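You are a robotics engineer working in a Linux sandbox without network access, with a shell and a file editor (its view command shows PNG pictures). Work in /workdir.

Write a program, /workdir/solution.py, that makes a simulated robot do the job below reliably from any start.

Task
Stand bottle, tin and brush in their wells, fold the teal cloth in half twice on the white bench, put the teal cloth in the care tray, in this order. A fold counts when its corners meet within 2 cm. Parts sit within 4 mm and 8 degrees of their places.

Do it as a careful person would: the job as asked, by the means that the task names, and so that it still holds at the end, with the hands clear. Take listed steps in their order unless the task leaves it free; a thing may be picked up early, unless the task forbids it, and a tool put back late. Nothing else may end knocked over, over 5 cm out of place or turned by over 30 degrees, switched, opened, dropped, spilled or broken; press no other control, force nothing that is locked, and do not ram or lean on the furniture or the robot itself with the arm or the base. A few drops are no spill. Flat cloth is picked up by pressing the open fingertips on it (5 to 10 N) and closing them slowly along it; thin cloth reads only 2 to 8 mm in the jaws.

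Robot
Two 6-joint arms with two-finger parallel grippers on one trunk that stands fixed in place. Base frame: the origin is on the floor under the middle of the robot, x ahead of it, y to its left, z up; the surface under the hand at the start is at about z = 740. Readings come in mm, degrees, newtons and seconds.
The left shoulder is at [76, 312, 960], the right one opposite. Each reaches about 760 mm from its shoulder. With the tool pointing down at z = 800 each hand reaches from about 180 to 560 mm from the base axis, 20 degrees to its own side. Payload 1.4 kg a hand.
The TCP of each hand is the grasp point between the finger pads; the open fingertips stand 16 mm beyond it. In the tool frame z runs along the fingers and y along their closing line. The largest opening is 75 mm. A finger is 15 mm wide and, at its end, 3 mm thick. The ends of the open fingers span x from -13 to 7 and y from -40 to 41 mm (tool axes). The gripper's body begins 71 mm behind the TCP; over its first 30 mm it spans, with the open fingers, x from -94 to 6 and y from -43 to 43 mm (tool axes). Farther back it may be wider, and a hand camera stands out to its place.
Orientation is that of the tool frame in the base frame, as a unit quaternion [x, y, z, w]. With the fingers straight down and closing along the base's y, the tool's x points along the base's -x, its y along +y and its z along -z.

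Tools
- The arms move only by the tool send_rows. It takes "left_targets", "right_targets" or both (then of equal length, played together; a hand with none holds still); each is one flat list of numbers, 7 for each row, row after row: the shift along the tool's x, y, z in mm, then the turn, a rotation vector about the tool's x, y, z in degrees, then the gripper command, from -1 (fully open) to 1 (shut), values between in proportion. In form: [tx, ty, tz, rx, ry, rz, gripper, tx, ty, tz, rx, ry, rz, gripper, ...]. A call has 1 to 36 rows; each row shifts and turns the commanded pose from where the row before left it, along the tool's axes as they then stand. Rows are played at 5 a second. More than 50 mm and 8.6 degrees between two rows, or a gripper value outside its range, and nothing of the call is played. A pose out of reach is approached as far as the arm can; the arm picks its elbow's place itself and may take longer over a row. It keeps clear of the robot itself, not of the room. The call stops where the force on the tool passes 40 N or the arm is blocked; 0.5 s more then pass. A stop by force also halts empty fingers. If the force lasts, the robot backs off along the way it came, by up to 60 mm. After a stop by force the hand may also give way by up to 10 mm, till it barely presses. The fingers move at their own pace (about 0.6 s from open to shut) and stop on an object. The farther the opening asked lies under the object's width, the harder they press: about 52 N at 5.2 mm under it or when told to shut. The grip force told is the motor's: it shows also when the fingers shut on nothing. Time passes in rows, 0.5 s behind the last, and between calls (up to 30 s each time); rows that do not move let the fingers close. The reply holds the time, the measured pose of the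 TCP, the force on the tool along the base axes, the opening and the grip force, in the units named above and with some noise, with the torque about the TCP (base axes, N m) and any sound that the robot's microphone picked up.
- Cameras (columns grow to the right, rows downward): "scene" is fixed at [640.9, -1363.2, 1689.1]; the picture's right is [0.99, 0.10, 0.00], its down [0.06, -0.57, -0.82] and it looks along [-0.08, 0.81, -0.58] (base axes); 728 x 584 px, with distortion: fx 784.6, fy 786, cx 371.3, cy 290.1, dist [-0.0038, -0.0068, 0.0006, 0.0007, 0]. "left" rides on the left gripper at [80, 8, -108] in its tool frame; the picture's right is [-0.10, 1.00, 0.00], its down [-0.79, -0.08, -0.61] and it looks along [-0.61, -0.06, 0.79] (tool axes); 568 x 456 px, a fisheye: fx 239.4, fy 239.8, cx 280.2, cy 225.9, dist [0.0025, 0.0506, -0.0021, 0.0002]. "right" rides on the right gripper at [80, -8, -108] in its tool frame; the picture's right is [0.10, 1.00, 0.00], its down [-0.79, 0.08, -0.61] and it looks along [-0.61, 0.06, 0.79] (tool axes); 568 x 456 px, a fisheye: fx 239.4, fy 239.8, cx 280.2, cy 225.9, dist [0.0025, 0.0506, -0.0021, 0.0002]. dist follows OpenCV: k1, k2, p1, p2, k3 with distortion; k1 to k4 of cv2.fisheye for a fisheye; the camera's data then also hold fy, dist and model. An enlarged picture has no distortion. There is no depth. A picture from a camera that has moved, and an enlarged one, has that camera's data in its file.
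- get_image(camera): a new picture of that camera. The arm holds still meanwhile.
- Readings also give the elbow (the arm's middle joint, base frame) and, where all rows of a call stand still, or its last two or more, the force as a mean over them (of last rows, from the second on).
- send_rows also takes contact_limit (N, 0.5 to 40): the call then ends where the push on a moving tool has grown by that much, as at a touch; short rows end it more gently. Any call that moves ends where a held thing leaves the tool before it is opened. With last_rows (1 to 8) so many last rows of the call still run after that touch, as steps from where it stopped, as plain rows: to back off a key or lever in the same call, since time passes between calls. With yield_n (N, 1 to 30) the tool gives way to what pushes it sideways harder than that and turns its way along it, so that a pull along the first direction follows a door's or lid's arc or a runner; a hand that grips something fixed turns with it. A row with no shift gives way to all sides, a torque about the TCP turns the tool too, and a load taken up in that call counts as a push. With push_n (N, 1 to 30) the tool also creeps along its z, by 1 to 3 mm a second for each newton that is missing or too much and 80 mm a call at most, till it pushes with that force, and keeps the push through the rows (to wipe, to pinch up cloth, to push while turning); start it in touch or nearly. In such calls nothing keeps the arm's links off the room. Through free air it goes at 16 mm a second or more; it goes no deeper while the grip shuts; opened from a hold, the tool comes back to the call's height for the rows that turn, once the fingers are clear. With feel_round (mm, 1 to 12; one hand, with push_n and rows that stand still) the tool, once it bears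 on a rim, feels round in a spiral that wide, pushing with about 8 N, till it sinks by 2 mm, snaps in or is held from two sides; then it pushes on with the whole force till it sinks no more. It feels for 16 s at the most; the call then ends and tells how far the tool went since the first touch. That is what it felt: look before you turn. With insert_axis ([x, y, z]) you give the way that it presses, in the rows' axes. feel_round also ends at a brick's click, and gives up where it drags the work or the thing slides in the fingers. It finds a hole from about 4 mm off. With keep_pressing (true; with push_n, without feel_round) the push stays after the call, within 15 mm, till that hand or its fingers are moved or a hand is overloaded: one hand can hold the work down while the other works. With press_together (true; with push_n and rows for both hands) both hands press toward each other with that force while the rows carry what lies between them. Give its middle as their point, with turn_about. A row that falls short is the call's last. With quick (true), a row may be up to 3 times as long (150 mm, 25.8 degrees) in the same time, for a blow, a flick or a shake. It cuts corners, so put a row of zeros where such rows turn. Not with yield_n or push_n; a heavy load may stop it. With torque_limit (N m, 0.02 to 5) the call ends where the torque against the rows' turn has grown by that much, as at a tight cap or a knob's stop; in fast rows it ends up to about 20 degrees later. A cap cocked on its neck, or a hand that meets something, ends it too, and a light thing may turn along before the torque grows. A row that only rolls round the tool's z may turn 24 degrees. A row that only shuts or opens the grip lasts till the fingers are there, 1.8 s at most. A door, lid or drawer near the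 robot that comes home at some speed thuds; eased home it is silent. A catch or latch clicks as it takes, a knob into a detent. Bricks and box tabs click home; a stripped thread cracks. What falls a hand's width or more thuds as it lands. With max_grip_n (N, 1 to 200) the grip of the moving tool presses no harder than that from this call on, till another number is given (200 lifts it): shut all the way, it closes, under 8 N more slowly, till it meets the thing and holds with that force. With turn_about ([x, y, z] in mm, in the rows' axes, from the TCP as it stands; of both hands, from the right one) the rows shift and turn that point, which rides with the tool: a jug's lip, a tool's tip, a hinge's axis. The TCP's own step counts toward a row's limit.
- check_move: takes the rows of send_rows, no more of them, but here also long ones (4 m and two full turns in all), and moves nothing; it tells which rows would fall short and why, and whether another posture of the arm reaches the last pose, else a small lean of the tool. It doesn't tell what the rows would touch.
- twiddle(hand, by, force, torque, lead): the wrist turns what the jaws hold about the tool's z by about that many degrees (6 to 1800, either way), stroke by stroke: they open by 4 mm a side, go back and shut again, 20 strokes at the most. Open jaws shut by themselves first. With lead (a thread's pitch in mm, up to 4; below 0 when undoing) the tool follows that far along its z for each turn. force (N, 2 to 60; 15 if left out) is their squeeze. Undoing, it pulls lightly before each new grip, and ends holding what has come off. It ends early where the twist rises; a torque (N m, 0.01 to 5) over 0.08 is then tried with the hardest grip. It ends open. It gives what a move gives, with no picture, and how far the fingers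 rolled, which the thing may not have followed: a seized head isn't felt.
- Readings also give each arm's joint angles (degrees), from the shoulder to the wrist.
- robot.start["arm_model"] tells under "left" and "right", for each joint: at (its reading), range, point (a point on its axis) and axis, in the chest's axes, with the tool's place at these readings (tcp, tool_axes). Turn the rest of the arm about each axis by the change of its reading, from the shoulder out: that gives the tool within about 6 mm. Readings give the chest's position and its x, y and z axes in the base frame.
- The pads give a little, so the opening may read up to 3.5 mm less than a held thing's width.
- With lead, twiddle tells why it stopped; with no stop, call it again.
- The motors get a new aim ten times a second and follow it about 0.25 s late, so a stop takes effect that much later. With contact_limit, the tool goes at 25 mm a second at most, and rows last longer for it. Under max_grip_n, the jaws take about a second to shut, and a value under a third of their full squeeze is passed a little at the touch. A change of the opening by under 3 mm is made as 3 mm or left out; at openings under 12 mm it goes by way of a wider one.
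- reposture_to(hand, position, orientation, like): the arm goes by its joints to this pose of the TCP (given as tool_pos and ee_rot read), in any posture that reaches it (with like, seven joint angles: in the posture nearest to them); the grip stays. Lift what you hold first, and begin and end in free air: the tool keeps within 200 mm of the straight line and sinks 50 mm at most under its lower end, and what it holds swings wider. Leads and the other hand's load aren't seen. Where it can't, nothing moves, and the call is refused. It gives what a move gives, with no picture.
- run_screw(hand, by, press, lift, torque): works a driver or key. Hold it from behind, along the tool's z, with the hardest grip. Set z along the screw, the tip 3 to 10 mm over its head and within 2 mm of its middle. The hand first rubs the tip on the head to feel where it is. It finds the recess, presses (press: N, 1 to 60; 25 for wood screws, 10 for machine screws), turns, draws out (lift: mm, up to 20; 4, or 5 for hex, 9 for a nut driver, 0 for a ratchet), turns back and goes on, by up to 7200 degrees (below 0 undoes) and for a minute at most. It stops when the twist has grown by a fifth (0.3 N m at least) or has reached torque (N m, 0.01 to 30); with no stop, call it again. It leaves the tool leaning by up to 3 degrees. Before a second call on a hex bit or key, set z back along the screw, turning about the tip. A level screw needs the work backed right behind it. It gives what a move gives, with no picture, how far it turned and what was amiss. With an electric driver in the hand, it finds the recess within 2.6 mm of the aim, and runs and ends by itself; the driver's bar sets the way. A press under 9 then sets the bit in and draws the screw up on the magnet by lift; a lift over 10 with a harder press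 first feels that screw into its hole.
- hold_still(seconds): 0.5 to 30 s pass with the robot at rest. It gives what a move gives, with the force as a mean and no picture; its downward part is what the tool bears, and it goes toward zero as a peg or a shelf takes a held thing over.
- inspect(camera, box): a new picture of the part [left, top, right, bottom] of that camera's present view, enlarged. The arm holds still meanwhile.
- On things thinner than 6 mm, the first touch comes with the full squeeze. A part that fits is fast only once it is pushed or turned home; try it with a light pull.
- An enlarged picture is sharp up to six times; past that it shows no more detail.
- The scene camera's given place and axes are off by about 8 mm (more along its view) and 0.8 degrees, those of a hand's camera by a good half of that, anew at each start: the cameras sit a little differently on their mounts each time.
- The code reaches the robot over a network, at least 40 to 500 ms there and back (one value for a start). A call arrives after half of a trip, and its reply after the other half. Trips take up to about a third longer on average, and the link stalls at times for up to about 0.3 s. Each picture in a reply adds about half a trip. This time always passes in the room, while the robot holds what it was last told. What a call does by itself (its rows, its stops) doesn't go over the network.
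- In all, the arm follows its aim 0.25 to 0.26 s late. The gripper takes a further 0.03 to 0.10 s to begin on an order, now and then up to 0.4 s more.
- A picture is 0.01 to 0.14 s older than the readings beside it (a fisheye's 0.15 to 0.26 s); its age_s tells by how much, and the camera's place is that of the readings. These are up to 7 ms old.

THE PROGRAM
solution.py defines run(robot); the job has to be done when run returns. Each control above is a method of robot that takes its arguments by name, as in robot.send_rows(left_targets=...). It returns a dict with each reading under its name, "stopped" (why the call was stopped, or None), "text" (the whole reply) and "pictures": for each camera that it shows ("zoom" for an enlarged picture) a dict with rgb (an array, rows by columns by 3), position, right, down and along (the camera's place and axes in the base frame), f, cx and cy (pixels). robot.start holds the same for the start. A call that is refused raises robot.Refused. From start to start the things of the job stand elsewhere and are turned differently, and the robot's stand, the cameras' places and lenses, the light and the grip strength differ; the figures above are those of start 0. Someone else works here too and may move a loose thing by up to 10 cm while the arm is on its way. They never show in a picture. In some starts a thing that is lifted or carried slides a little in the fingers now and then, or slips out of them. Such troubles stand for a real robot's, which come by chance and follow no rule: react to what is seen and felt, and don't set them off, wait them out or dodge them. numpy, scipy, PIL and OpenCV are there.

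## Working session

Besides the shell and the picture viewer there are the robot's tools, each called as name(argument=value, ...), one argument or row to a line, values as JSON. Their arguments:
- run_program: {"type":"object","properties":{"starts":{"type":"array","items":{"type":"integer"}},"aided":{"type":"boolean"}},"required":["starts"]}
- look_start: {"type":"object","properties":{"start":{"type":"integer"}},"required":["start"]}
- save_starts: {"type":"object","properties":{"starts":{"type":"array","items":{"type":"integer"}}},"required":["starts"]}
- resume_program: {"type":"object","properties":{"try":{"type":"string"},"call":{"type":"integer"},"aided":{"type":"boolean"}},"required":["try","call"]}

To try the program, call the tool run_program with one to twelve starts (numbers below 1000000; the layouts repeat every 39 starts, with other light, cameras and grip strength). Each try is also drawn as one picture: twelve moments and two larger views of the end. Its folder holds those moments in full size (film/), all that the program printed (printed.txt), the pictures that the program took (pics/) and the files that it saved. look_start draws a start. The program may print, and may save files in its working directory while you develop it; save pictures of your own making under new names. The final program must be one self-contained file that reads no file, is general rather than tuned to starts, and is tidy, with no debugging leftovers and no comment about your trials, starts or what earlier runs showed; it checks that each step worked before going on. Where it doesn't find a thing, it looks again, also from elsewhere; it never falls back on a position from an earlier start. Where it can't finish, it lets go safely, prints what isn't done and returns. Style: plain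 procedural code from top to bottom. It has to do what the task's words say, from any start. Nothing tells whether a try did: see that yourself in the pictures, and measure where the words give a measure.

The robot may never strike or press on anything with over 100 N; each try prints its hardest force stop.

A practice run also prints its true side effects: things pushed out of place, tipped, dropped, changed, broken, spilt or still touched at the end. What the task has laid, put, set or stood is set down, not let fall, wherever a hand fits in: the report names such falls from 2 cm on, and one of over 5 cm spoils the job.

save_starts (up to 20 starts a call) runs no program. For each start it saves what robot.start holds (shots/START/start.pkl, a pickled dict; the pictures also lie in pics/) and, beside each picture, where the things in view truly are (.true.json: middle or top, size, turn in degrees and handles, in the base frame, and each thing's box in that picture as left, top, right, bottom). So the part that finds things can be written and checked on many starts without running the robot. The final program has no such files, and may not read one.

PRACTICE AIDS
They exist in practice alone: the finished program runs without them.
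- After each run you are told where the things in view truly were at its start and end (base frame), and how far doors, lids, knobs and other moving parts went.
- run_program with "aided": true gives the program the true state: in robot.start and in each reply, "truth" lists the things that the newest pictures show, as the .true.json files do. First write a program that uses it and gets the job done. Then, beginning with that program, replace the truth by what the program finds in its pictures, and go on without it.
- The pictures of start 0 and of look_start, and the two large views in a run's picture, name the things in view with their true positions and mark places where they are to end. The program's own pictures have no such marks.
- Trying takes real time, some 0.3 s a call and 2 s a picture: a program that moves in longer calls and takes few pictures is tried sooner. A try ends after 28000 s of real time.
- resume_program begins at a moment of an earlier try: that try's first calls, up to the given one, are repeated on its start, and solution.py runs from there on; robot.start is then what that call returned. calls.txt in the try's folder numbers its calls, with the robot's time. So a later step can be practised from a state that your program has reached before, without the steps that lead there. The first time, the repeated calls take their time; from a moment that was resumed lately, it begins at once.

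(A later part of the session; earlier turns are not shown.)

```bash
cd /workdir; cat src/f_cloth.py
```

```text
# ---------------------------------------------------------------- measuring the cloth

def outline_in(cam):
    """The points of the cloth's outline that lie against bare bench, and their inward normals."""
    rim, ok = cloth_rim(cam)
    if len(rim) and 'hand' not in cam:
        for name, pose in S['things'].items():
            ok &= sample(cv2.dilate(covers(cam, name, pose), np.ones((15, 15))), project(cam, rim)) == 0
    return rim[ok], np.cross(UP, rim_tangents(rim))[ok]


def edge_line(outline, guess, inward, half, depth=40.0):
    """The straight edge across from guess, as a point on it and its inward normal; None where it doesn't show."""
    points, normals = outline
    side = np.cross(inward, UP)
    a, d = (points - guess) @ side, (points - guess) @ inward
    near = (np.abs(a) < half) & (np.abs(d) < depth) & (normals @ inward > 0.85)
    if near.sum() < max(4, half / 5):
        return None
    fit = least_squares(lambda x: np.r_[x[0] + x[1] * a[near] - d[near], 8 * x[1]], [np.median(d[near]), 0.0], loss=robust(near.sum())).x
    return at(guess + fit[0] * inward, CLOTH_LEVEL), unit(inward - fit[1] * side)


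def crossing(a, b):
    return at(np.linalg.solve([a[1][:2], b[1][:2]], [a[0] @ a[1], b[0] @ b[1]]), CLOTH_LEVEL)


def corner_near(outline, guess, one, other, half):
    """The corner near guess between the edges that have these inward normals, or None."""
    corner = None
    for half, depth in ((half, 40.0), (11.0, 10.0)):
        lines = [edge_line(outline, guess + b * (half + 1), a, half, depth) for a, b in ((one, other), (other, one))]
        if None in lines:
            break
        corner = guess = crossing(*lines)
    return corner


def spot_cloth(robot, rank):
    """Takes the hands out of the way and looks at the cloth. Gives the enlarged picture, or None."""
    park(robot, SIDES, around(S['corners'].mean(0), 200), rank)
    rim = cloth_rim(picture(robot, 'scene'))[0]
    return zoom_on(robot, 'scene', rim, 25.0) if len(rim) > 100 else None


def measure_cloth(robot):
    """Finds the corners (near left, near right, far right, far left) of the cloth as it lies. Gives whether it did."""
    for rank in range(3):
        cam = spot_cloth(robot, rank)
        if cam is None:
            continue
        rim, outline = cloth_rim(cam)[0], outline_in(cam)
        yaw = wrap(cv2.minAreaRect(rim[:, :2].astype(np.float32))[2], 90)
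        lines, unseen = [], 0
        for inward in (along(yaw + a) for a in (0, 90, 180, 270)):
            side = np.cross(inward, UP)
            guess = inward * np.percentile(rim @ inward, 3) + side * (np.min(rim @ side) + np.ptp(rim @ side) / 2)
            lines.append(edge_line(outline, guess, inward, np.ptp(rim @ side) / 2 - 15, 25.0))
            if lines[-1] is None:
                lines[-1], unseen = (guess, inward), unseen + 1
        rough = [crossing(lines[k - 1], lines[k]) for k in range(4)]
        fine = [corner_near(outline, rough[k], lines[k - 1][1], lines[k][1], 25.0) for k in range(4)]
        S['corners'], S['cloth_view'] = np.array([a if b is None else b for a, b in zip(rough, fine)]), cam
        log_cloth('measured', unseen, cam)  #DEV
        if unseen <= 1 or np.ptp(rim, axis=0).max() < 280:
            return True
    return False


def cloth_axes():
    """The directions of the cloth's sides: away from the robot, and to the left."""
    c = S['corners']
    yaw = heading(c[2] + c[3] - c[0] - c[1] + np.cross(c[0] + c[3] - c[1] - c[2], UP))
    return along(yaw), along(yaw + 90)


def count_folds(robot):
    """How often the cloth on the bench is folded in half, by its size; None where that fits none of its shapes."""
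    if measure_cloth(robot):
        for folds, shape in enumerate(([1, 1], [1, 0.5], [0.5, 0.5])):
            excess = side_lengths(S['corners']) - CLOTH_SIDE * np.tile(shape, 2)
            if excess.min() > -30 and np.sort(excess)[2] < 30 and excess.max() < 60:
                return folds
    return None


def ruffles():
    """The points well inside the folded cloth at which a loose flap showed when it was measured."""
    cam, grid = S['cloth_view'], level_grid(S['corners'].mean(0), (130, 130), 1.0)
    uv = project(cam, grid)
    inside = cv2.erode(sample(cloth_mask(cam).astype(np.uint8), uv) * in_view(cam, uv), np.ones((41, 41))) > 0
    light = np.log(cv2.GaussianBlur(sample(colours(cam)[..., 1], uv), (0, 0), 1.0) + 0.02)
    return grid[inside & (norm(np.stack(np.gradient(light), -1)) > 0.03)]


def bench_edge():
    """How far ahead the bench begins, by the scene camera's last view."""
    cam, nearest = S['scene_view'], min(S['tray'][0] - TRAY_HALF[0], S['corners'][:, 0].min())
    steps = np.arange(nearest - 130, nearest + 12, 2.0)
    grid = np.stack(np.meshgrid(steps, S['tray'][1] + np.arange(-200, 560, 20.0), [BENCH]), -1)[:, :, 0]
    rise = np.median(gaussian_filter1d(sample(colours(cam).mean(2), project(cam, grid)), 1.5, axis=1, order=1), axis=0)
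    return steps[np.argmax(rise)] if rise.max() > 0.025 else nearest


# ---------------------------------------------------------------- handling the cloth

def squeeze(side):
    return S['last'][side + '_grasp_force']


def plies(side):
    """About how many layers of cloth the jaws hold."""
    return width(side) / (1.5 - 0.009 * squeeze(side))


def fingertips(side):
    p, R = where(side)
    return p + 16 * R[:, 2]


def tips_at(point, yaw, pitch=0.0, tilt=0.0):
    """The hand's pose with the lowest corners of its fingers at point."""
    R = tool(yaw, pitch, tilt)
    return point - R @ [np.clip(2.0 * pitch, -7.0, 6.5) - 1.0, 0.0, 16.0], R


def pitch_for(side, point, yaw, tilt=0.0, wish=0.0):
    """The pitch nearest to wish with which the fingertips reach a point, else the one that comes nearest to it."""
    best = -np.inf, 0
    for pitch in sorted(range(-20, 47, 2), key=lambda a: abs(a - wish)):
        pose = tips_at(point, yaw, pitch, tilt)
        room = room_at(side, pose)
        best = max(best, (min(room, joints_for(side, *reading_for(side, pose))[0][2] - 43) if room > 0 else room - 50, pitch))
        if best[0] >= 3:
            break
    return best[1]


def reach_to(side, point, yaw, tilt=0.0, wish=0.0):
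    return tips_at(point, yaw, pitch_for(side, point, yaw, tilt, wish), tilt)


def angles_of(R):
    """Yaw, tilt and pitch of a hand with these axes."""
    yaw = wrap(heading(R[:, 1]) - 90)
    return yaw, np.degrees(np.arcsin(R[2, 1])), np.degrees(np.arcsin(R[:, 2] @ along(yaw)))


def carry(robot, tracks, step=16.0, opening=None):
    """Takes the fingertips through their points, each with a yaw and perhaps a tilt and a pitch, which gives way to what their reach asks."""
    rows = {}
    for s in tracks:
        p, R = true_pose(s, S['aim'][s])
        yaw, tilt, pitch = angles_of(R)
        rows[s] = [np.r_[p - tips_at(np.zeros(3), yaw, pitch, tilt)[0], yaw, tilt, pitch]]
    for there in zip(*tracks.values()):
        there = {s: np.r_[(*point, 0.0, 0.0)][:6] for s, point in zip(tracks, there)}
        n = int(max(max(norm((there[s] - rows[s][-1])[:3]) / step, norm((there[s] - rows[s][-1])[3:5]) / 4) for s in tracks)) + 1
        for s in tracks:
            rows[s] += list(np.linspace(rows[s][-1], there[s], n + 1)[1:])
    goals = {}
    for s in tracks:
        need = np.array([rows[s][0][5]] + [pitch_for(s, row[:3], *row[3:]) for row in rows[s][1:]])
        ease = 3.0 * np.abs(np.subtract.outer(*[np.arange(len(need))] * 2))
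        pitches = np.maximum(need - ease, 0).max(1) + np.minimum(need + ease, 0).min(1)
        goals[s] = [tips_at(row[:3], row[3], pitch, row[4]) for row, pitch in zip(rows[s][1:], pitches[1:])]
    move(robot, goals, step=45.0, turn=8.0, opening=opening)
    return {s: poses[-1] for s, poses in goals.items()}


def press(robot, poses, opening, push):
    """Brings the fingertips down on the cloth."""
    set_grip(robot, poses, opening)
    above = {s: raised(pose, 4) for s, pose in poses.items()}
    move(robot, above, step=15)
    settle(robot, above, 0.7, 3)
    wait(robot, poses, 7, push_n=push)


def lift_off(robot, sides, by):
    """Raises hands that have pressed on something."""
    low = {s: reading(s)[0][2] for s in sides}
    for rise in (24, 12, 12, 12, 12):
        down = {s: rise * UP for s in sides if reading(s)[0][2] < low[s] + 6}
        if down:
            nudge(robot, down, step=8)
    take_up(sides)
    return carry(robot, {s: [(at(fingertips(s), BENCH + by), *angles_of(where(s)[1]))] for s in sides})


def pinch(robot, edges, opening, push, tilt, lead):
    """Presses the fingertips down astride the cloth's edge and closes them along it, the inner one staying where it pins the layers.

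    Edges gives for each hand a point of the edge, its inward normal and the hand's yaw."""
    poses = {s: reach_to(s, p + inward * (opening / 2 - 4), yaw, tilt * np.sign(along(yaw + 90) @ inward)) for s, (p, inward, yaw) in edges.items()}
    press(robot, poses, opening, push)
    log('pressed', [(np.round(where(s)[0] - poses[s][0], 1), np.round(vec_of(poses[s][1].T @ where(s)[1]), 1)) for s in edges])  #DEV
    steps = [*np.linspace(opening, 12, int((opening - 12) / 3.3) + 1)[1:], 0.0]
    play(robot, {s: [(S['aim'][s][0] + inward * ((opening - max(w, 3)) / 2 + lead * k / len(steps)), S['aim'][s][1], grip_for(w))
                     for k, w in enumerate(steps, 1)] for s, (_, inward, _) in edges.items()}, push_n=push)
    for _ in range(2):
        if any(width(s) > 10.5 for s in edges):
            set_grip(robot, edges, 0, 1, push_n=push)
    log('PINCH', [(width(s), squeeze(s), round(plies(s), 1)) for s in edges], [round((fingertips(s) - e[0]) @ e[1], 1) for s, e in edges.items()])  #DEV


def hover(robot, edges, opening):
    """Takes the hands to a little over the edges that they are to pinch. Gives the outline as each sees it, or None where the cloth has moved."""
    set_grip(robot, edges, 75)
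    poses = {s: reach_to(s, p + inward * (opening / 2 - 4) + 45 * UP, yaw) for s, (p, inward, yaw) in edges.items()}
    if go_to(robot, poses):
        go_to(robot, poses)
    wait(robot, edges)
    outlines, measured = {s: outline_in(picture(robot, s)) for s in edges}, S['corners'][:, :2].astype(np.float32)
    for s, (points, _) in outlines.items():
        off = [abs(cv2.pointPolygonTest(measured, tuple(p[:2]), True)) for p in points[norm(points - edges[s][0]) < 130]]
        log('hover', s, len(off), np.percentile(off, [50, 80]) if off else None)  #DEV
        if len(off) < 10 or np.percentile(off, 80) > 22:
            return None
    return outlines


def take_edges(robot, edges, opening, push, lead, least):
    """Pinches the edges, again where a hand has no more than least layers or has jammed. Gives whether all hands hold the cloth."""
    sides = list(edges)
    for tilt in (1.5, 2.3, 0.7):
        pinch(robot, edges, opening, push, tilt, lead)
        edges = {s: edge for s, edge in edges.items() if not least < plies(s) < 7.5}
        if not edges:
            return True
        set_grip(robot, edges, 30, push_n=2)
        lift_off(robot, edges, 45)
        set_grip(robot, edges, 75)
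        for s, (p, inward, yaw) in edges.items():
            line = edge_line(outline_in(picture(robot, s)), p, inward, 20.0)
            log('again', line and (line[0] - p) @ inward)  #DEV
            edges[s] = p + inward * min((line[0] - p) @ inward if line else 0, 0), inward, yaw
    set_grip(robot, sides, 75)
    lift_off(robot, sides, 60)
    return False


def slide(robot, points, shift):
    """Presses on the cloth at the first of these points that is in easy reach, and slides it."""
    options = [(s, point) for point in points for s in SIDES]
    side, point = min(options, key=lambda o: max(10, *(abs(pitch_for(o[0], o[1] + d, 0)) for d in (0, shift))))
    pitch = max(pitch_for(side, point + d, 0) for d in (0, shift))
    pose = tips_at(point, 0, pitch)
    go_to(robot, {side: reach_to(side, point + 45 * UP, 0)})
    press(robot, {side: pose}, 50, 5)
    goal = where(side)[0] + shift
    for _ in range(3):
        if (goal - where(side)[0]) @ unit(shift) > 10:
            nudge(robot, {side: at(goal - where(side)[0], 0)}, step=12, push_n=5)
    lift_off(robot, [side], 60)


def lay_ready(robot):
    """Slides the open cloth clear of the tray and the bench's edge, to where both hands reach it. Gives whether it still lies open."""
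    for _ in range(3):
        c, edge = S['corners'], bench_edge()
        S['work'] = np.array([max(470, edge + 178), max(130, S['tray'][1] + TRAY_HALF[1] + 232), BENCH])
        shift = np.array([max(max(255, edge + 25) - c[:2, 0].min(), 0), S['work'][1] - c[:, 1].mean(), 0])
        log('work', edge, S['work'], 'shift', shift)  #DEV
        if shift[0] < 10 and abs(shift[1]) < 25:
            break
        points = [c.mean(0) + unit(shift) * lead + [-back, 0, 0] for lead in (125, 90, 50, 0) for back in (0, 25, 50)]
        slide(robot, points, shift + 3 * unit(shift))
        if count_folds(robot) != 0:
            return False
    return True


def first_fold(robot):
    """Lays the near corners on the far ones with both hands."""
    opening, inset = 40.0, 10.0
    if not lay_ready(robot):
        return
    ahead, left = cloth_axes()

    def edges_at(corners):
        return {s: (corner - SIGN[s] * inset * left, ahead, heading(ahead) - 90 * SIGN[s]) for s, corner in zip(SIDES, corners)}
    outlines = hover(robot, edges_at(S['corners']), opening)
    corners = [corner_near(outlines[s], corner, ahead, -SIGN[s] * left, 22.0) for s, corner in zip(SIDES, S['corners'])] if outlines else [None]
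    if any(corner is None for corner in corners):
        return
    log('corners', np.array(corners) - S['corners'][:2])  #DEV
    if not take_edges(robot, edges_at(corners), opening, 9, 1.5, 1.5):
        return
    half = norm(fingertips('left') - fingertips('right')) / 2 - 1
    lift_off(robot, SIDES, 30)
    start = (fingertips('left') + fingertips('right')) / 2
    end = S['work'] + [-250, 0, 120]
    end[0] = min(end[0], start[0] - 10) if start[0] > 235 else end[0]
    carry(robot, {s: [(p + [0, SIGN[s] * half, 0], -90 * SIGN[s]) for p in (at((start + end) / 2, BENCH + 80), end)] for s in SIDES})
    dev_grips(robot, SIDES)  #DEV
    far = {s: at(end + [255, SIGN[s] * CLOTH_SIDE / 2, 0], CLOTH_LEVEL) for s in SIDES}
    outline = outline_in(zoom_on(robot, 'scene', np.array(list(far.values())), 100.0))
    seen = {s: corner_near(outline, far[s], along(180), along(-90 * SIGN[s]), 35.0) for s in SIDES}
    log_cloth('dragged', seen)  #DEV
    shifts = [seen[s] - far[s] for s in SIDES if seen[s] is not None] or [np.zeros(3)]
    far = {s: far[s] + shifts[0] if seen[s] is None else seen[s] for s in SIDES}

    # The pinched corners trail the fingers by a tail, which is the shorter the more cloth lies spread ahead of them.
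    spread = {s: (far[s] - fingertips(s))[0] - 250 if seen[s] is not None else 0.0 for s in SIDES}
    tails = {s: tail - np.clip(spread[s] - np.clip(spread[s], -2, 2), -15, 20) for s, tail in zip(SIDES, (34.0, 29.0))}
    log('tails', tails)  #DEV

    def way(points, trailing=True):
        left = unit(far['left'] - far['right'])
        ahead, middle = np.cross(left, UP), at(far['left'] + far['right'], 2 * BENCH) / 2
        middle = middle + DEV.get('bias', 0) * left  #DEV
        return {s: [(middle + (a - trailing * tails[s]) * ahead + SIGN[s] * half * left + h * UP, heading(ahead) - 90 * SIGN[s])
                    for a, h in points] for s in SIDES}
    carry(robot, way([(-155, 130), (-92, 94), (-38, 46)]))
    for s in SIDES:
        seen = corner_near(outline_in(picture(robot, s)), far[s], along(180), along(-90 * SIGN[s]), 18.0)
        log('far corner', s, None if seen is None else seen - far[s])  #DEV
        far[s] = seen if seen is not None and norm(seen - far[s]) < 25 else far[s]
    log_cloth('near the end', far)  #DEV
    settle(robot, carry(robot, way([(-8, 15), (0, 7)])), 1.5, 2)
    log('release', [fingertips(s) for s in SIDES], [width(s) for s in SIDES])  #DEV
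    set_grip(robot, SIDES, 24)
    carry(robot, way([(2, 9), (2, 55)], False), 6.0)
    dev_grips(robot, SIDES)  #DEV


def lifts_all(robot, side, point, inward, yaw):
    """Lifts a pinched edge, and lays it back if a layer stays behind. Gives whether all came along."""
    tips = at(fingertips(side), BENCH)
    lift_off(robot, [side], 45)
    carry(robot, {side: [(tips + 30 * inward + 60 * UP, yaw)]})
    rim = cloth_rim(close_up(robot, 'scene', around(point + 40 * inward + 20 * UP, 100)))[0] - point
    behind = rim[np.abs(rim @ np.cross(inward, UP)) < 15] @ inward
    log('LIFT', round(np.min(behind, initial=99)), round(plies(side), 1))  #DEV
    if np.min(behind, initial=99) > 30:
        return True
    carry(robot, {side: [(tips + 5 * inward + 35 * UP, yaw), (tips - 4 * inward + 9 * UP, yaw)]})
    set_grip(robot, [side], 24)
    carry(robot, {side: [(at(point, BENCH + height) - 12 * inward, yaw) for height in (9, 55)]}, 6.0)
    return False


def second_fold(robot):
    """Lays the right end of the folded cloth on its left end."""
    side, across, opening, tail = 'left', 82.0, 46.0, 39.0
    ahead, left = cloth_axes()
    yaw, c = heading(ahead), S['corners']
    point = c[2] - across * ahead
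    outlines = hover(robot, {side: (point, left, yaw)}, opening)
    line = outlines and edge_line(outlines[side], point, left, 20.0)
    if not line:
        return
    log('edge', line[0] - point)  #DEV
    far_line = edge_line(outlines[side], c[2] + 55 * left, -ahead, 35.0)  #DEV
    log('ACROSS', far_line and round((crossing(line, far_line) - line[0]) @ ahead, 1))  #DEV
    if not take_edges(robot, {side: (line[0], left, yaw)}, opening, 10, 10.0, 2.0) or not lifts_all(robot, side, line[0], left, yaw):
        return
    drag = max(c[3][1] - max(185, S['tray'][1] + TRAY_HALF[1] + 390), 10)
    end = at(c[3] - across * ahead - drag * left, BENCH)
    carry(robot, {side: [(end - 280 * left + 55 * UP, yaw), (end - 260 * left + 70 * UP, yaw)]})
    dev_grips(robot, [side])  #DEV
    carry(robot, {side: [(end - (152 + tail) * left + 80 * UP, yaw)]})
    cam = picture(robot, side)
    corner = corner_near(outline_in(cam), end + across * ahead, -ahead, -left, 30.0)
    line = edge_line(outline_in(cam), end, -left, 70.0)
    log_cloth('dragged2', corner, line, end + across * ahead)  #DEV
    if corner is not None and line is not None:
        corner = on_level(cam, project(cam, corner), BENCH + 9)
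        left = -line[1]
        ahead = np.cross(left, UP)
        end, yaw = at(corner - (across + 2) * ahead, BENCH), heading(ahead)
    settle(robot, carry(robot, {side: [(end + (a - tail) * left + h * UP, yaw) for a, h in ((-85, 65), (-29, 40), (-4, 19), (0, 11))]}), 1.5, 2)
    log('release', fingertips(side), width(side))  #DEV
    snap(robot, end - 86 * left, 130)  #DEV
    set_grip(robot, [side], 24)
    carry(robot, {side: [(end + 8 * left + 12 * UP, yaw), (end + 8 * left + 60 * UP, yaw)]}, 6.0)
    dev_top(robot, side, end - 60 * left, yaw)  #DEV


def smooth(robot):
    """Strokes out a corner that the second fold has left turned over. Gives whether the cloth then lies folded twice."""
    side = 'left'
    for _ in range(2):
        rough, c = ruffles(), S['corners']
        log('RUFFLES', len(rough))  #DEV
        if len(rough) < 250:
            break
        ahead, left = cloth_axes()
        near = norm(rough.mean(0) - c[0]) < norm(rough.mean(0) - c[3])
        corner, inward, yaw = at(c[0 if near else 3], BENCH), ahead if near else -ahead, heading(ahead)
        way = [corner + a * inward - b * left + h * UP for a, b, h in ((95, 120, 17), (55, 65, 17), (25, 20, 27), (15, -5, 33))]
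        set_grip(robot, [side], 14)
        go_to(robot, {side: reach_to(side, at(way[0], BENCH + 70), yaw)})
        settle(robot, carry(robot, {side: [(way[0], yaw)]}), 1.5, 2)
        carry(robot, {side: [(p, yaw) for p in way[1:]]}, 7.0)
        carry(robot, {side: [(at(way[-1], BENCH + 70), yaw)]})
        if count_folds(robot) != 2:
            return False
    return True


def stow_way(start):
    """The fingertips' points and tilts from start over the tray's wall and along the middle of the cloth's place."""
    wall = TRAY_HALF[1]
    aside, run = (start - in_tray(S['tray'], [-34, wall, 0])) @ rotv([0, 0, S['tray'][2]])[:, :2]
    way = [(0.9, wall + run - 15, 20, 55), (0.4, wall + run - 65, 40, 45), (0, wall + 0.3 * run, 50, 45), (0, wall + 10, 59, 45),
           (0, 40, 59, 45), (0, -20, 54, 45), (0, -64, 44, 45), (0, -64, 17, 45)]
    return [(in_tray(S['tray'], [-34 + share * aside, across, height]), tilt) for share, across, height, tilt in way]


def scoop(robot, side, point, yaw, inward, opening=30.0):
    """Slides the lower finger of the tilted hand under a crease and shuts the jaws on all its layers."""
    R = tool(yaw, 0, 62)
    pose = at(point, BENCH) - 14 * inward - R @ [-1.0, -opening / 2 - 3.5, 16.0], R
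    set_grip(robot, [side], opening)
    move(robot, {side: [raised(pose, 40), raised(pose, 6)]})
    settle(robot, {side: raised(pose, 4)}, 0.7, 3)
    nudge(robot, {side: -9 * UP}, step=3)
    nudge(robot, {side: 36 * inward}, step=4)
    p, R = S['aim'][side]
    play(robot, {side: [(p - R[:, 1] * (opening - max(w, 6)) / 2, R, grip_for(w)) for w in (25, 20, 15, 11, 0, 0)]})
    take_up([side])
    log('PINCH', [(width(side), squeeze(side), round(plies(side), 1))], [round((fingertips(side) - point) @ inward, 1)])  #DEV


def stow_cloth(robot):
    """Draws the folded cloth by its last crease over the tray's wall into the tray."""
    side = 'right'
    if not find_tray(robot):
        return
    crease = (S['corners'][1:3].mean(0) - at(S['tray'], BENCH)) @ along(S['tray'][2] + 90)
    if crease < TRAY_HALF[1]:
        point = at(S['corners'][1:3].mean(0), TRAY_FLOOR + 10) + 30 * along(S['tray'][2] + 90)
        return slide(robot, [point], in_tray(S['tray'], [-34, -62, 14]) - point)
    if not smooth(robot):
        return
    ahead, left = cloth_axes()
    yaw, turn, c = heading(ahead), S['tray'][2], S['corners']
    point = (c[1] + c[2]) / 2

    def merit(skew):
        gap, room = way_gap(side, [tips_at(p, turn - skew, 0, tilt) for p, tilt in [(point + 14 * UP, 62)] + stow_way(point + 20 * left)], 8)
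        return min(gap - 14, room - 12, 0) - 0.01 * skew
    skew = max(range(0, 36, 5), key=merit)
    log('STOW pitch', skew, merit(skew), point)  #DEV
    outlines = hover(robot, {side: (point, left, yaw)}, 30.0)
    line = outlines and edge_line(outlines[side], point, left, 20.0)
    if not line:
        return
    log('edge', line[0] - point)  #DEV
    scoop(robot, side, line[0], yaw - skew, left)
    if plies(side) > 2.5:
        carry(robot, {side: [(p, turn - skew, tilt) for p, tilt in stow_way(fingertips(side))]}, 14.0)
    snap(robot, at(S['tray'], BENCH), 160)  #DEV
    set_grip(robot, [side], 24)
    out = fingertips(side) - 22 * along(turn + 90) + 16 * UP
    carry(robot, {side: [(out, turn - skew, 40), (at(out, BENCH + 90) - 10 * along(turn + 90), turn - skew, 20)]})
    S['corners'] = S['corners'] + in_tray(S['tray'], [-34, 0, 0]) - at(c.mean(0), BENCH)


def lies_in_tray(robot):
    """Whether the folded cloth lies inside the walls of its place in the tray."""
    for rank in range(2):
        cam = spot_cloth(robot, rank)
        if cam is not None:
            rim = (on_level(cam, project(cam, cloth_rim(cam)[0]), BENCH + 12) - in_tray(S['tray'], [-34, 0, 0])) @ rotv([0, 0, S['tray'][2]])
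            log_cloth('end', cam)  #DEV
            log('INTRAY', rim.min(0)[:2], rim.max(0)[:2], round(wrap(cv2.minAreaRect(rim[:, :2].astype(np.float32))[2], 90)))  #DEV
            if np.abs(rim[:, :2] - [0, 7]).max() < 122 and np.abs(rim[:, 0]).max() < 116 and np.ptp(rim[:, :2], axis=0).min() > 140:
                return True
    return False


def fold_and_stow(robot):
    """Folds the cloth twice and lays it in the tray, measuring it after each step. Gives how many of these steps are done."""
    steps, attempts, done = (first_fold, second_fold, stow_cloth), [0, 0, 0], 0
    folds = count_folds(robot)
    while folds is not None and attempts[folds] < 3:
        done = folds
        steps[folds](robot)
        attempts[folds] += 1
        if folds == 2 and lies_in_tray(robot):
            return 3
        folds = count_folds(robot)
    return done
```

```bash
cd /workdir; cat src/a_kin.py src/b_move.py
```

```text
"""Stows bottle, tin and brush in their wells, folds the cloth twice and lays it in the tray.

Lengths are in mm and angles in degrees. A pose is a pair (place, axes). Poses are planned where they
truly are; a model of each arm's errors, fitted from its camera's pictures, turns them into readings.
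"""
import cv2
import numpy as np
from scipy.ndimage import gaussian_filter1d
from scipy.optimize import least_squares
from scipy.spatial import cKDTree
from scipy.spatial.transform import Rotation as Rot

SIDES = ('left', 'right')
SIGN = {'left': 1.0, 'right': -1.0}
UP = np.array([0.0, 0.0, 1.0])
BENCH = 740.0
S = {}


# ---------------------------------------------------------------- geometry and arms

def rotv(v):
    return cv2.Rodrigues(np.radians(np.asarray(v, float)))[0]


def vec_of(R):
    return Rot.from_matrix(R).as_rotvec(degrees=True)


def norm(v):
    return np.linalg.norm(v, axis=-1)


def unit(v):
    return np.asarray(v, float) / np.maximum(norm(v), 1e-9)[..., None]


def wrap(a, period=360.0):
    return (a + period / 2) % period - period / 2


def heading(v):
    return np.degrees(np.arctan2(v[1], v[0]))


def along(a):
    return np.array([np.cos(np.radians(a)), np.sin(np.radians(a)), 0.0])


def at(p, z):
    return np.array([p[0], p[1], z], float)


def tool(yaw, pitch=0.0, roll=0.0):
    """Axes of a hand that points down with its back toward yaw, its tips swung that way by pitch and leftward by roll."""
    return rotv([0, 0, yaw]) @ rotv([roll, 0, 0]) @ rotv([0, -pitch, 0]) @ np.diag([-1.0, 1.0, -1.0])


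def arm_base(side):
    return np.array([60.0, 300.0 * SIGN[side], 960.0])


def joints_for(side, p, R):
    """Joint angles that put the TCP at p with axes R, and their least distance from a limit."""
    z = R[:, 2]
    w = p - 166.4 * z - 44.0 * R[:, 0] - arm_base(side)
    psi = heading(w)
    out, across = along(psi), along(psi + 90)
    pitch = np.arctan2(z @ out, -z[2])
    swing = np.degrees(np.arcsin(np.clip(z @ across, -1, 1)))
    r = w @ out - 74.05 * np.sin(pitch) - 20.0
    h = w[2] + 74.05 * np.cos(pitch)
    c = (r * r + h * h - 264.0 ** 2 - 252.2 ** 2) / (2 * 264.0 * 252.2)
    bend = np.arccos(np.clip(c, -1, 1))
    lean = np.degrees(np.arctan2(r, h) - np.arctan2(252.2 * np.sin(bend), 264.0 + 252.2 * np.cos(bend)))
    elbow = np.degrees(bend) + 13.77
    wrist = 180 - np.degrees(pitch) - lean - elbow
    x0 = -(out * np.cos(pitch) + UP * np.sin(pitch))
    spin = np.degrees(np.arctan2(-x0 @ R[:, 1], x0 @ R[:, 0]))
    s = SIGN[side]
    stretch = (np.degrees(bend) - 12) / 2 - 100 * max(c - 1, 0)
    room = min(118 - lean, lean + 88, 175 - elbow, stretch, 88 - abs(wrist), 88 - abs(swing), 118 - abs(spin), 130 - abs(psi))
    return np.array([-s * psi, lean, elbow, wrist, 90 + s * swing, -s * spin]), room


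def links(side, q):
    """Places of shoulder, elbow, wrist and the hand's pivot at these joint angles."""
    out = along(-SIGN[side] * q[0])
    a = np.radians([q[1], q[1] + q[2] - 13.77, q[1] + q[2] + q[3]])
    steps = np.array([264.0, 252.2, 74.05])[:, None] * (np.sin(a)[:, None] * out + np.cos(a)[:, None] * UP)
    return arm_base(side) + 20 * out + np.vstack([np.zeros(3), np.cumsum(steps, 0)])


def pose_for(side, q):
    s = SIGN[side]
    R = tool(-s * q[0], 180 - q[1] - q[2] - q[3]) @ rotv([-s * (q[4] - 90), 0, 0]) @ rotv([0, 0, -s * q[5]])
    return links(side, q)[3] + 166.4 * R[:, 2] + 44.0 * R[:, 0], R


# The errors of an arm: shift of its base (3), offsets of its joints (6), sag of its wrist (1),
# shift and turn of its camera on the mount (6). ERROR_SPREAD is what to expect of each.
ERROR_SPREAD = np.array([15, 8, 5, 1, 0.8, 0.8, 3, 2, 2.5, 0.5, 4, 4, 4, 0.4, 0.4, 0.4])


def joint_errors(q, errors):
    d = errors[3:9].copy()
    d[3] += (0.4 + errors[9]) * np.sin(np.radians(q[1] + q[2] + q[3]))
    return d


def true_pose(side, pose, errors=None):
    """Where the hand is when it reads this pose."""
    errors = S['errors'][side] if errors is None else errors
    q = joints_for(side, *pose)[0]
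    p0, R0 = pose_for(side, q)
    p1, R1 = pose_for(side, q + joint_errors(q, errors))
    return pose[0] + p1 - p0 + errors[:3], R1 @ R0.T @ pose[1]


def reading_for(side, pose):
    """What the hand reads when it is at this pose."""
    errors = S['errors'][side]
    p = pose[0] - errors[:3]
    q = joints_for(side, p, pose[1])[0]
    p0, R0 = pose_for(side, q)
    p1, R1 = pose_for(side, q - joint_errors(q, errors))
    return p + p1 - p0, R1 @ R0.T @ pose[1]


# Outermost points of fingers, gripper body and camera in the tool frame.
HULL = np.array([[x, y, z] for x, half, z in ((6, 41, 16), (-9, 41, 16), (7, 64, -52), (-62, 64, -52), (-94, 44, -62),
                                              (72, 26, -110), (95, 26, -124)) for y in (-half, half)], float)


def off_body(side, pose):
    """How far a hand that reads this pose keeps off the robot's stand and the arm's base, beyond what the robot allows."""
    points = HULL @ pose[1].T + pose[0]
    d = points[:, ::2] - [150.0, 850.0]
    return min((norm(np.maximum(d, 0)) + np.minimum(d.max(1), 0)).min(), norm((points - arm_base(side))[:, :2]).min() - 55) - 16


def room_at(side, pose):
    """How far the joints stay from their limits, and the hand from the robot, at this pose; below zero it is out of reach."""
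    told = reading_for(side, pose)
    return min(joints_for(side, pose[0] - S['errors'][side][:3], pose[1])[1] + 3, joints_for(side, *told)[1], 3 + off_body(side, told))


def leaned(side, pose, room=4.0, most=60):
    """The pose with the fingertips swung away from the arm's base by no more than its reach asks."""
    across = along(heading(pose[0] - arm_base(side)) + 90)
    for lean in range(0, most + 1, 2):
        R = rotv(-across * lean) @ pose[1]
        if room_at(side, (pose[0], R)) >= room:
            break
    return pose[0], R


# ---------------------------------------------------------------- moving

def note(reply):
    if 'left_tool_pos' in reply:
        S['last'] = reply
    return reply


def reading(side):
    r = S['last']
    return np.array(r[side + '_tool_pos'], float), Rot.from_quat(r[side + '_ee_rot']).as_matrix()


def where(side):
    return true_pose(side, reading(side))


def width(side):
    return S['last'][side + '_gripper_width']


def force(side):
    return np.array(S['last'][side + '_contact_force'], float)


def grip_for(opening):
    return float(np.clip(1 - opening / 37.5, -1, 1))


def begin(robot):
    S.clear()
    note(robot.start)
    S['errors'] = {s: np.zeros(16) for s in SIDES}
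    S['sightings'] = {s: [] for s in SIDES}
    S['tips'] = {s: [] for s in SIDES}
    S['things'], S['seated'], S['missed'] = {}, [], []
    S['aim'] = {s: reading(s) for s in SIDES}
    S['grip'] = {s: grip_for(width(s)) if S['last'][s + '_grasp_force'] < 3 else 1.0 for s in SIDES}


def play(robot, paths, **options):
    """Plays rows (reading's place, axes, grip) on one hand or both. Gives why they ended early, or None."""
    n = max(len(rows) for rows in paths.values())
    paths = {s: rows + rows[-1:] * (n - len(rows)) for s, rows in paths.items()}
    for first in range(0, n, 36):
        targets = {}
        for s, rows in paths.items():
            p, R = S['aim'][s]
            flat = []
            for p1, R1, g in rows[first:first + 36]:
                flat += [*(R.T @ (p1 - p)), *vec_of(R.T @ R1), g]
                p, R = p1, R1
            targets[s + '_targets'] = [round(float(x), 4) for x in flat]
            S['aim'][s], S['grip'][s] = (p, R), g
        why = note(robot.send_rows(**targets, **options))['stopped']
        log_play(paths, options)  #DEV
        if not why and 'push_n' not in options and any(norm(reading(s)[0] - S['aim'][s][0]) > 30 for s in paths):
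            why = 'fell short'
        if why or 'push_n' in options:
            take_up(paths)
        if why:
            return why
    return None


def take_up(sides, share=1.0):
    """Draws what the hands are believed to be told toward what they read."""
    for s in sides:
        (p, R), (p1, R1) = S['aim'][s], reading(s)
        S['aim'][s] = p + share * (p1 - p), R @ rotv(share * vec_of(R.T @ R1))


def row_count(a, b, step, turn):
    return max(norm(b[0] - a[0]) / step, norm(vec_of(a[1].T @ b[1])) / turn)


def swing(side, a, b):
    """The most that a joint of shoulder or elbow turns between two poses."""
    return np.abs(joints_for(side, *b)[0] - joints_for(side, *a)[0])[:3].max()


def straight(a, b, n):
    v = vec_of(a[1].T @ b[1])
    return [(a[0] + (b[0] - a[0]) * k / n, a[1] @ rotv(v * k / n)) for k in range(1, n + 1)]


def by_joints(side, a, b, step, turn):
    qa, qb = joints_for(side, *a)[0], joints_for(side, *b)[0]
    fine = [pose_for(side, qa + (qb - qa) * k / 30) for k in range(31)]
    n = max(1, int(np.ceil(30 * max(row_count(u, v, step, turn) for u, v in zip(fine, fine[1:])))))
    return [pose_for(side, qa + (qb - qa) * k / n) for k in range(1, n + 1)]


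def move(robot, goals, step=25.0, turn=7.0, opening=None, **options):
    """Takes the hands on straight lines through their poses, in step with each other, and evenly to an opening if one is given."""
    goals = {s: [reading_for(s, pose) for pose in (g if isinstance(g, list) else [g])] for s, g in goals.items()}
    here = {s: S['aim'][s] for s in goals}
    paths = {s: [] for s in goals}
    for k in range(max(len(g) for g in goals.values())):
        there = {s: g[min(k, len(g) - 1)] for s, g in goals.items()}
        n = max(1, int(np.ceil(max(max(row_count(here[s], there[s], step, turn), swing(s, here[s], there[s]) / 6) for s in goals))))
        for s in goals:
            paths[s] += [(*pose, S['grip'][s]) for pose in straight(here[s], there[s], n)]
        here = there
    if opening is not None:
        paths = {s: [(p, R, g + (grip_for(opening) - g) * k / len(rows)) for k, (p, R, g) in enumerate(rows, 1)] for s, rows in paths.items()}
    return play(robot, paths, **options)


def travel(robot, goals, step=40.0, turn=8.0):
    """Takes the hands through free air by their joints, never much below the lower end of a leg."""
    paths = {}
    for s, g in goals.items():
        here, paths[s] = S['aim'][s], []
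        for pose in g if isinstance(g, list) else [g]:
            there = reading_for(s, pose)
            floor = min(here[0][2], there[0][2])
            for p, R in by_joints(s, here, there, 0.9 * step, turn)[:-1]:
                for z in np.arange(floor, p[2], -5.0):
                    if joints_for(s, at(p, z), R)[1] > 0:
                        p = at(p, z)
                        break
                paths[s].append((p, R))
            paths[s].append(there)
            here = there
        rows, here = [], S['aim'][s]
        for pose in paths[s]:
            rows += straight(here, pose, max(1, int(np.ceil(row_count(here, pose, 49.0, 8.5)))))
            here = pose
        paths[s] = [(*pose, S['grip'][s]) for pose in rows]
    why = play(robot, paths)
    take_up(goals, 0.3)
    return why


def nudge(robot, shifts, step=10.0, **options):
    """Shifts the hands by so much from what they were last told."""
    n = max(1, int(np.ceil(max(norm(d) for d in shifts.values()) / step)))
    paths = {s: [(S['aim'][s][0] + d * k / n, S['aim'][s][1], S['grip'][s]) for k in range(1, n + 1)] for s, d in shifts.items()}
    return play(robot, paths, **options)


def correct(robot, goals, gain=1.0, step=10.0):
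    """Tells the hands to go as far as they truly are from their poses."""
    paths = {}
    for s, pose in goals.items():
        (p, R), (p1, R1), here = reading_for(s, pose), reading(s), S['aim'][s]
        there = here[0] + gain * (p - p1), rotv(gain * vec_of(R @ R1.T)) @ here[1]
        paths[s] = [(*x, S['grip'][s]) for x in straight(here, there, 1 + int(row_count(here, there, step, 4.0)))]
    return play(robot, paths)


def settle(robot, goals, within=0.8, tries=4):
    """Corrects the hands till they have truly got to their poses."""
    for _ in range(tries):
        off = {s: pose for s, pose in goals.items() if row_count(where(s), pose, within, within) > 1}
        if not off or correct(robot, off, 0.85):
            break


def set_grip(robot, sides, opening, rows=1, **options):
    g = grip_for(opening)
    paths = {s: [(*S['aim'][s], S['grip'][s] + (g - S['grip'][s]) * k / rows) for k in range(1, rows + 1)] for s in sides}
    return play(robot, paths, **options)


def wait(robot, sides, rows=1, **options):
    return play(robot, {s: [(*S['aim'][s], S['grip'][s])] * rows for s in sides}, **options)
```

```bash
cd /workdir; cat src/c_see.py src/g_run.py src/y_dev.py
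```

```text
# ---------------------------------------------------------------- cameras and edges

def axes_of(cam):
    return np.array([cam['right'], cam['down'], cam['along']])


def placed(cam, position, axes):
    return {**cam, 'position': position, 'right': axes[0], 'down': axes[1], 'along': axes[2]}


def moved(cam, x):
    """The camera shifted by x[:3] and turned by x[3:6]."""
    return placed(cam, cam['position'] + x[:3], axes_of(cam) @ rotv(x[3:6]).T)


def project(cam, points):
    d = (np.asarray(points, float) - cam['position']) @ axes_of(cam).T
    if cam.get('model') == 'fisheye':
        rho = np.maximum(norm(d[..., :2]), 1e-9)
        t = np.arctan2(rho, d[..., 2])
        xy = d[..., :2] * (t * np.polyval([*cam['dist'][::-1], 1], t * t) / rho)[..., None]
    else:
        xy = d[..., :2] / np.maximum(d[..., 2:], 1.0)
        if cam.get('dist') is not None:
            k1, k2, p1, p2, k3 = cam['dist']
            x, y = np.clip(xy[..., 0], -1, 1), np.clip(xy[..., 1], -1, 1)
            r2 = x * x + y * y
            g = r2 * (k1 + r2 * (k2 + r2 * k3))
            xy = xy + np.stack([x * g + 2 * p1 * x * y + p2 * (r2 + 2 * x * x), y * g + p1 * (r2 + 2 * y * y) + 2 * p2 * x * y], -1)
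    return xy * [cam['f'], cam.get('fy', cam['f'])] + [cam['cx'], cam['cy']]


def rays(cam, uv):
    xy = (np.asarray(uv, float) - [cam['cx'], cam['cy']]) / [cam['f'], cam.get('fy', cam['f'])]
    if cam.get('model') == 'fisheye':
        rho = np.maximum(norm(xy), 1e-9)
        t = rho
        for _ in range(12):
            t = (t + rho / np.polyval([*cam['dist'][::-1], 1], t * t)) / 2
        d = np.concatenate([xy * (np.sin(t) / rho)[..., None], np.cos(t)[..., None]], -1)
    else:
        if cam.get('dist') is not None:
            xy = cv2.undistortPoints(xy.reshape(-1, 1, 2), np.eye(3), np.asarray(cam['dist'], float)).reshape(xy.shape)
        d = np.concatenate([xy, np.ones_like(xy[..., :1])], -1)
    return unit(d @ axes_of(cam))


def on_level(cam, uv, z):
    d = rays(cam, uv)
    return cam['position'] + d * ((z - cam['position'][2]) / np.minimum(d[..., 2:], -0.02))


def in_view(cam, uv, margin=4):
    h, w = cam['rgb'].shape[:2]
    ok = (uv[..., 0] > margin) & (uv[..., 0] < w - 1 - margin) & (uv[..., 1] > margin) & (uv[..., 1] < h - 1 - margin)
    return ok & (norm(uv - [cam['cx'], cam['cy']]) < 272) if cam.get('model') == 'fisheye' else ok


def sample(image, uv):
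    uv = np.asarray(uv, np.float32)
    flat = uv.ndim == 2
    uv = uv[:, None] if flat else uv
    out = cv2.remap(image, uv[..., 0].copy(), uv[..., 1].copy(), cv2.INTER_LINEAR)
    return out[:, 0] if flat else out


def level_grid(centre, half, res):
    """Points on the level of centre; columns run along x and rows along y."""
    gx, gy = np.meshgrid(np.arange(-half[0], half[0] + res / 2, res), np.arange(-half[1], half[1] + res / 2, res))
    return np.stack([gx, gy, 0 * gx], -1) + centre


def white_of(cam):
    """The colour of the bench in a picture."""
    if 'white' not in cam:
        some = cv2.GaussianBlur(cam['rgb'], (0, 0), 0.8)[::4, ::4].reshape(-1, 3).astype(np.float32)
        pale = some[some.min(1) > 0.68 * some.max(1)]
        pale = pale if len(pale) > 50 else some
        light = pale.sum(1)
        cam['white'] = np.maximum(np.median(pale[(light >= np.percentile(light, 85)) & (light <= np.percentile(light, 98))], 0), 1)
    return cam['white']


def colours(cam):
    """The picture with the white of the bench scaled to one."""
    if 'colours' not in cam:
        cam['colours'] = cv2.GaussianBlur(cam['rgb'].astype(np.float32), (0, 0), 0.8) / white_of(cam)
    return cam['colours']


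def tealness(c):
    r, g, b = c[..., 0], c[..., 1], c[..., 2]
    return np.minimum(g - r, 2 * (g - b) + 0.4 * g) / (g + 0.1)


def steepest(cam, image, uv, n, reach, either=False):
    """Looks from pixels along their normals for the steepest rise of image. Gives the pixels found and the rises."""
    steps = np.arange(-reach - 3, reach + 3.1, 0.5)
    rise = 2 * gaussian_filter1d(sample(image, uv[:, None] + steps[None, :, None] * n[:, None]), 2, axis=1, order=1)
    rise = np.abs(rise) if either else rise
    k, i = np.argmax(rise[:, 6:-6], 1) + 6, np.arange(len(uv))
    a, b, c = rise[i, k - 1], rise[i, k], rise[i, k + 1]
    hits = uv + (steps[k] + 0.25 * np.clip((a - c) / np.minimum(a - 2 * b + c, -1e-9), -1, 1))[:, None] * n
    return hits, b * (in_view(cam, hits) & (b >= a) & (b >= c))


def edge_search(cam, image, points, tangents, inward, reach):
    """Looks across a model's edges for the steepest rise of image inward. Gives pixels, their normals and the rises."""
    uv = project(cam, points)
    t = unit(project(cam, points + tangents) - uv)
    n = np.stack([-t[:, 1], t[:, 0]], -1)
    n *= np.where(np.sum((project(cam, points + inward) - uv) * n, 1) < 0, -1, 1)[:, None]
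    hits, rise = steepest(cam, image, uv, n, reach)
    return hits, n, rise


def rounded_box(hx, hy, r, step):
    """Points round a level rectangle with round corners, and their inward normals."""
    points, inward = [], []
    for k, (sx, sy) in enumerate([(1, 1), (-1, 1), (-1, -1), (1, -1)]):
        centre = np.array([sx * (hx - r), sy * (hy - r), 0.0])
        for a in np.linspace(0, 90, max(2, int(1.6 * r / step)), endpoint=False):
            points.append(centre + r * along(90 * k + a))
            inward.append(-along(90 * k + a))
        for s in np.arange(0, 2 * ((hy if k % 2 else hx) - r), step):
            points.append(centre + r * along(90 * k + 90) + s * along(90 * k + 180))
            inward.append(-along(90 * k + 90))
    return np.array(points), np.array(inward)


def as_mounted(side, cam, pose, errors):
    """The hand's camera where it truly is, from where it is told to be with the hand reading pose."""
    p, R = true_pose(side, pose, errors)
    turn = R @ pose[1].T
    return placed(cam, p + turn @ (cam['position'] - pose[0]) + R @ errors[10:13], axes_of(cam) @ (rotv(R @ errors[13:16]) @ turn).T)


def picture(robot, name, box=None):
    """A new picture of a camera, or of a part of its view, with the camera where it truly is."""
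    if box is None:
        told = note(robot.get_image(camera=name))['pictures'][name]
    else:
        told = note(robot.inspect(camera=name, box=box))['pictures']['zoom']
    told = {k: np.asarray(v, float) if k in ('position', 'right', 'down', 'along') else v for k, v in told.items()}
    if name == 'scene':
        cam = moved(told, S.get('scene_error', np.zeros(6)))
    else:
        cam = as_mounted(name, told, reading(name), S['errors'][name])
        cam.update(side=name, reading=reading(name), hand=where(name), opening=width(name))
    cam['told'] = {k: v for k, v in told.items() if k != 'rgb'}
    if box is None:
        S[name + '_view'] = cam
    elif name != 'scene':
        cam['white'] = white_of(S[name + '_view'])
    log_picture(name, cam)  #DEV
    return cam


def close_up(robot, name, points):
    """An enlarged picture that takes in these points."""
    cam = S[name + '_view']
    if name != 'scene':
        cam = as_mounted(name, cam['told'], cam['reading'], S['errors'][name])
        p, R = true_pose(name, S[name + '_view']['reading'])
        points = (np.asarray(points) - where(name)[0]) @ where(name)[1] @ R.T + p
    h, w = S[name + '_view']['rgb'].shape[:2]
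    uv = project(cam, points)
    low = np.clip(uv.min(0) - 4, 0, [w - 41, h - 41])
    high = np.clip(uv.max(0) + 4, low + 40, [w - 1, h - 1])
    return picture(robot, name, [int(low[0]), int(low[1]), int(high[0]), int(high[1])])


def around(centre, half, height=0.0):
    return np.array([[sx * half, sy * half, z] for sx in (-1, 1) for sy in (-1, 1) for z in (0, height)]) + centre


# ---------------------------------------------------------------- the job

STEPS = ['stand the bottle in its well', 'stand the tin in its well', 'stand the brush in its well',
         'fold the cloth in half', 'fold it in half again', 'put it in the tray']


def do_job(robot):
    """Does the steps in their order as far as they work, and strikes those that did from the list."""
    if not get_bearings(robot):
        return
    for name in WELLS:
        find_thing(robot, name)
    for name in WELLS:
        if not stand_in_well(robot, name):
            return
        log('DONE', name, S['last']['t'])  #DEV
        del S['to do'][0]
    log_cloth('surveyed')  #DEV
    del S['to do'][:fold_and_stow(robot)]


def let_go(robot):
    """Lowers whatever the hands still hold till it bears on something, opens them and takes them out of the way."""
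    for side in SIDES:
        if squeeze(side) > 15 and width(side) > 0.5:
            take_up([side])
            nudge(robot, {side: min(BENCH + 8 - fingertips(side)[2], -1.0) * UP}, contact_limit=15)
            set_grip(robot, [side], 75, 2)
            move(robot, {side: leaned(side, backed(where(side), 70), 0.0, 12)}, step=12)
    park(robot, SIDES)


def run(robot):
    begin(robot)
    S['to do'] = list(STEPS)
    try:
        do_job(robot)
    except robot.Refused as refusal:
        print('A call was refused:', refusal)
    let_go(robot)
    print('Not done: ' + '; '.join(S['to do']) if S['to do'] else 'The job is done.')


# ---- dev helpers
import time, pickle
DEV = {'log': open('log.txt', 'w'), 'pics': [], 'snaps': [], 't0': time.time()}
np.set_printoptions(suppress=True, precision=1, linewidth=200)


def log(*a):
    print(*a, file=DEV['log'], flush=True)


def say(*a):
    print(*a); log(*a)


def note(reply):
    if 'left_tool_pos' in reply:
        S['last'] = reply
    if 'truth' in reply:
        DEV['truth'] = reply['truth']
    DEV['calls'] = DEV.get('calls', -1) + 1
    return reply


def log_play(paths, options):
    r = S['last']
    for s in paths:
        p, R = reading(s)
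        log(f"  #{DEV['calls']} t{r['t']} {s[0]} n{len(paths[s])} p{where(s)[0]} d{p - S['aim'][s][0]} dR{vec_of(R @ S['aim'][s][1].T)} F{force(s)} w{width(s)} g{r[s + '_grasp_force']}", options or '', r['stopped'] or '')
    extra = [l for l in r['text'].split('\n') if not l.startswith(('left_', 'right_', 'chest', 't:', 'right joints', 'left joints', 'stopped'))]
    extra = [l for l in extra if not l.startswith('stops so far')]
    if extra: log('     TEXT', extra)


def log_picture(name, cam):
    DEV['pics'].append((DEV['calls'], name, {k: v for k, v in cam.items() if k != 'rgb'}, {t['name'] + ('_top' if 'top' in t else ''): t for t in DEV.get('truth', [])}))
    log(f"  #{DEV['calls']} picture {name}", 'zoom' if 'model' not in cam else '')


def log_learn(cam, righted, seen):
    side = cam['side']
    if seen:
        log('  learn', side, 'before', seen[0] - cam['position'], vec_of(seen[1].T @ axes_of(cam)), 'after', seen[0] - righted['position'], vec_of(seen[1].T @ axes_of(righted)), 'tips', len(S['tips'][side]), S['errors'][side])
    else:
        log('  learn', side, 'nothing')


def truth(name, key='centre'):
    for t in DEV.get('truth', []):
        if name in t['name'] and key in t:
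            return t


def snap(robot, centre, half):
    DEV['snaps'].append(close_up(robot, 'scene', around(np.array(centre, float), half))['rgb'])


def hand_snap(robot, side):
    DEV['snaps'].append(picture(robot, side)['rgb'])


def tip_snap(robot, side):
    DEV['snaps'].append(picture(robot, side, [184, 130, 384, 290])['rgb'])


def sheet(cols=5, w=340, name='sheet.png'):
    ims = []
    for i in DEV['snaps']:
        k = min(w / i.shape[1], w * .8 / i.shape[0]); im = np.zeros((int(w * .8), w, 3), np.uint8)
        j = cv2.resize(i[:, :, ::-1], (int(i.shape[1] * k), int(i.shape[0] * k)), interpolation=cv2.INTER_AREA)
        im[:j.shape[0], :j.shape[1]] = j[:im.shape[0], :im.shape[1]]; cv2.putText(im, str(len(ims)), (4, 18), 0, .6, (0, 0, 255), 2); ims.append(im)
    while len(ims) % cols: ims.append(ims[0] * 0)
    if ims: cv2.imwrite(name, np.vstack([np.hstack(ims[i:i + cols]) for i in range(0, len(ims), cols)]))


def true_corners(tag='', out=None):
    t = truth('cloth')
    if not t: return None
    c = np.array(t['own_corners'])
    (out or log)(tag, 'CLOTH', c.astype(int).tolist(), 'top', t['top_z'], 'open', t['lies_open'], 'd03 %.0f d12 %.0f d01 %.0f d23 %.0f d02 %.0f d13 %.0f' % tuple(norm(c[i] - c[j]) for i, j in ((0, 3), (1, 2), (0, 1), (2, 3), (0, 2), (1, 3))))
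    return c


def plain_state():
    return {k: v for k, v in S.items() if k not in ('last', 'cloth_view')}


def finish_dev():
    sheet()
    pickle.dump({'pics': DEV['pics'], 'S': plain_state()}, open('dev.pkl', 'wb'))
    log('real time', time.time() - DEV['t0'])


NAMES = {'bottle': 'polish bottle', 'tin': 'wax tin', 'brush': 'upholstery brush'}


def log_fit(kind, name, pose, agree, change=None):
    t = truth(NAMES[name]) if kind != 'well' else None
    mid = pose[0] + pose[1][:, 2] * BLOCKS[name][-1][4] / 2
    DEV['pics'][-1][2]['tag'] = (kind, name, pose)
    log('  FIT', kind, name, np.round(agree, 2).tolist(), 'foot', pose[0], 'tilt', np.degrees(pose[1][:2, 2]), '' if change is None else f'change {change[0]} {vec_of(change[1])}',
        '' if not t else f"true {t['centre']} tilt {t['tilt']} err {mid - t['centre']}")


def log_cloth(tag, *more):
    t = truth('cloth')
    cams = [m for m in more if isinstance(m, dict) and 'rgb' in m]
    more = [m for m in more if not (isinstance(m, dict) and 'rgb' in m)]
    if cams: DEV['snaps'].append(cams[0]['rgb'])
    if tag == 'measured': more += [S['corners'][:, :2].astype(int).tolist(), side_lengths(S['corners'])]
    log(tag, *more)
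    if t:
        c = np.array(t['own_corners'], float)
        if 'T' not in DEV:
            m = S['corners'][:, :2]; a = c[:, :2] - c[:, :2].mean(0); b = m - m.mean(0)
            ang = np.degrees(np.arctan2(np.sum(a[:, 0] * b[:, 1] - a[:, 1] * b[:, 0]), np.sum(a * b)))
            DEV['T'] = (rotv([0, 0, ang]), at(c.mean(0), 0), at(m.mean(0), 0))
        R, a, b = DEV['T']; c = (c - a) @ R.T + b
        log('   TRUE', np.round(c).astype(int).tolist(), 'top', t['top_z'], 'open', t['lies_open'], 'd03 %.0f d12 %.0f d01 %.0f d23 %.0f d02 %.0f d13 %.0f' % tuple(norm(c[i] - c[j]) for i, j in ((0, 3), (1, 2), (0, 1), (2, 3), (0, 2), (1, 3))))


def dev_grips(robot, sides):
    for s in sides:
        DEV['snaps'].append(picture(robot, s, [150, 110, 410, 320])['rgb'])


def dev_top(robot, side, middle, yaw):
    set_grip(robot, [side], 75)
    carry(robot, {side: [(at(middle, BENCH + 110) - 10 * along(yaw), yaw)]})
    wait(robot, [side])
    cam = picture(robot, side)
    grid = level_grid(np.zeros(3), (130, 130), 0.8)[::-1, ::-1].transpose(1, 0, 2) @ rotv([0, 0, yaw]).T + at(middle, BENCH + 8) - 26 * along(yaw + 90)
    im = sample(cam['rgb'], project(cam, grid)).copy()
    im[::25, ::25] = 255, 0, 0
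    DEV['snaps'].append(im)


def dev_rel(robot, tag, centre=None, half=150):
    t = truth('cloth')
    snap(robot, centre if centre is not None else np.array(t['centre'], float), half)
    t = truth('cloth')
    if t:
        c = np.array(t['own_corners'], float)
        say(tag, 'c3', c[3].astype(int).tolist(), str((c[:3] - c[3]).astype(int).tolist()).replace(', ', ','), 'max %.0f' % norm(c[:, None] - c[None]).max())


def resumed(robot):
    import os, re
    n = int(re.search(r'start(\d+)', os.getcwd()).group(1))
    begin(robot)
    S.update(SAVED[n])
    for camera in ('scene', *SIDES): picture(robot, camera)
    DEV['T'] = (np.eye(3), np.zeros(3), np.zeros(3))
    return n
```

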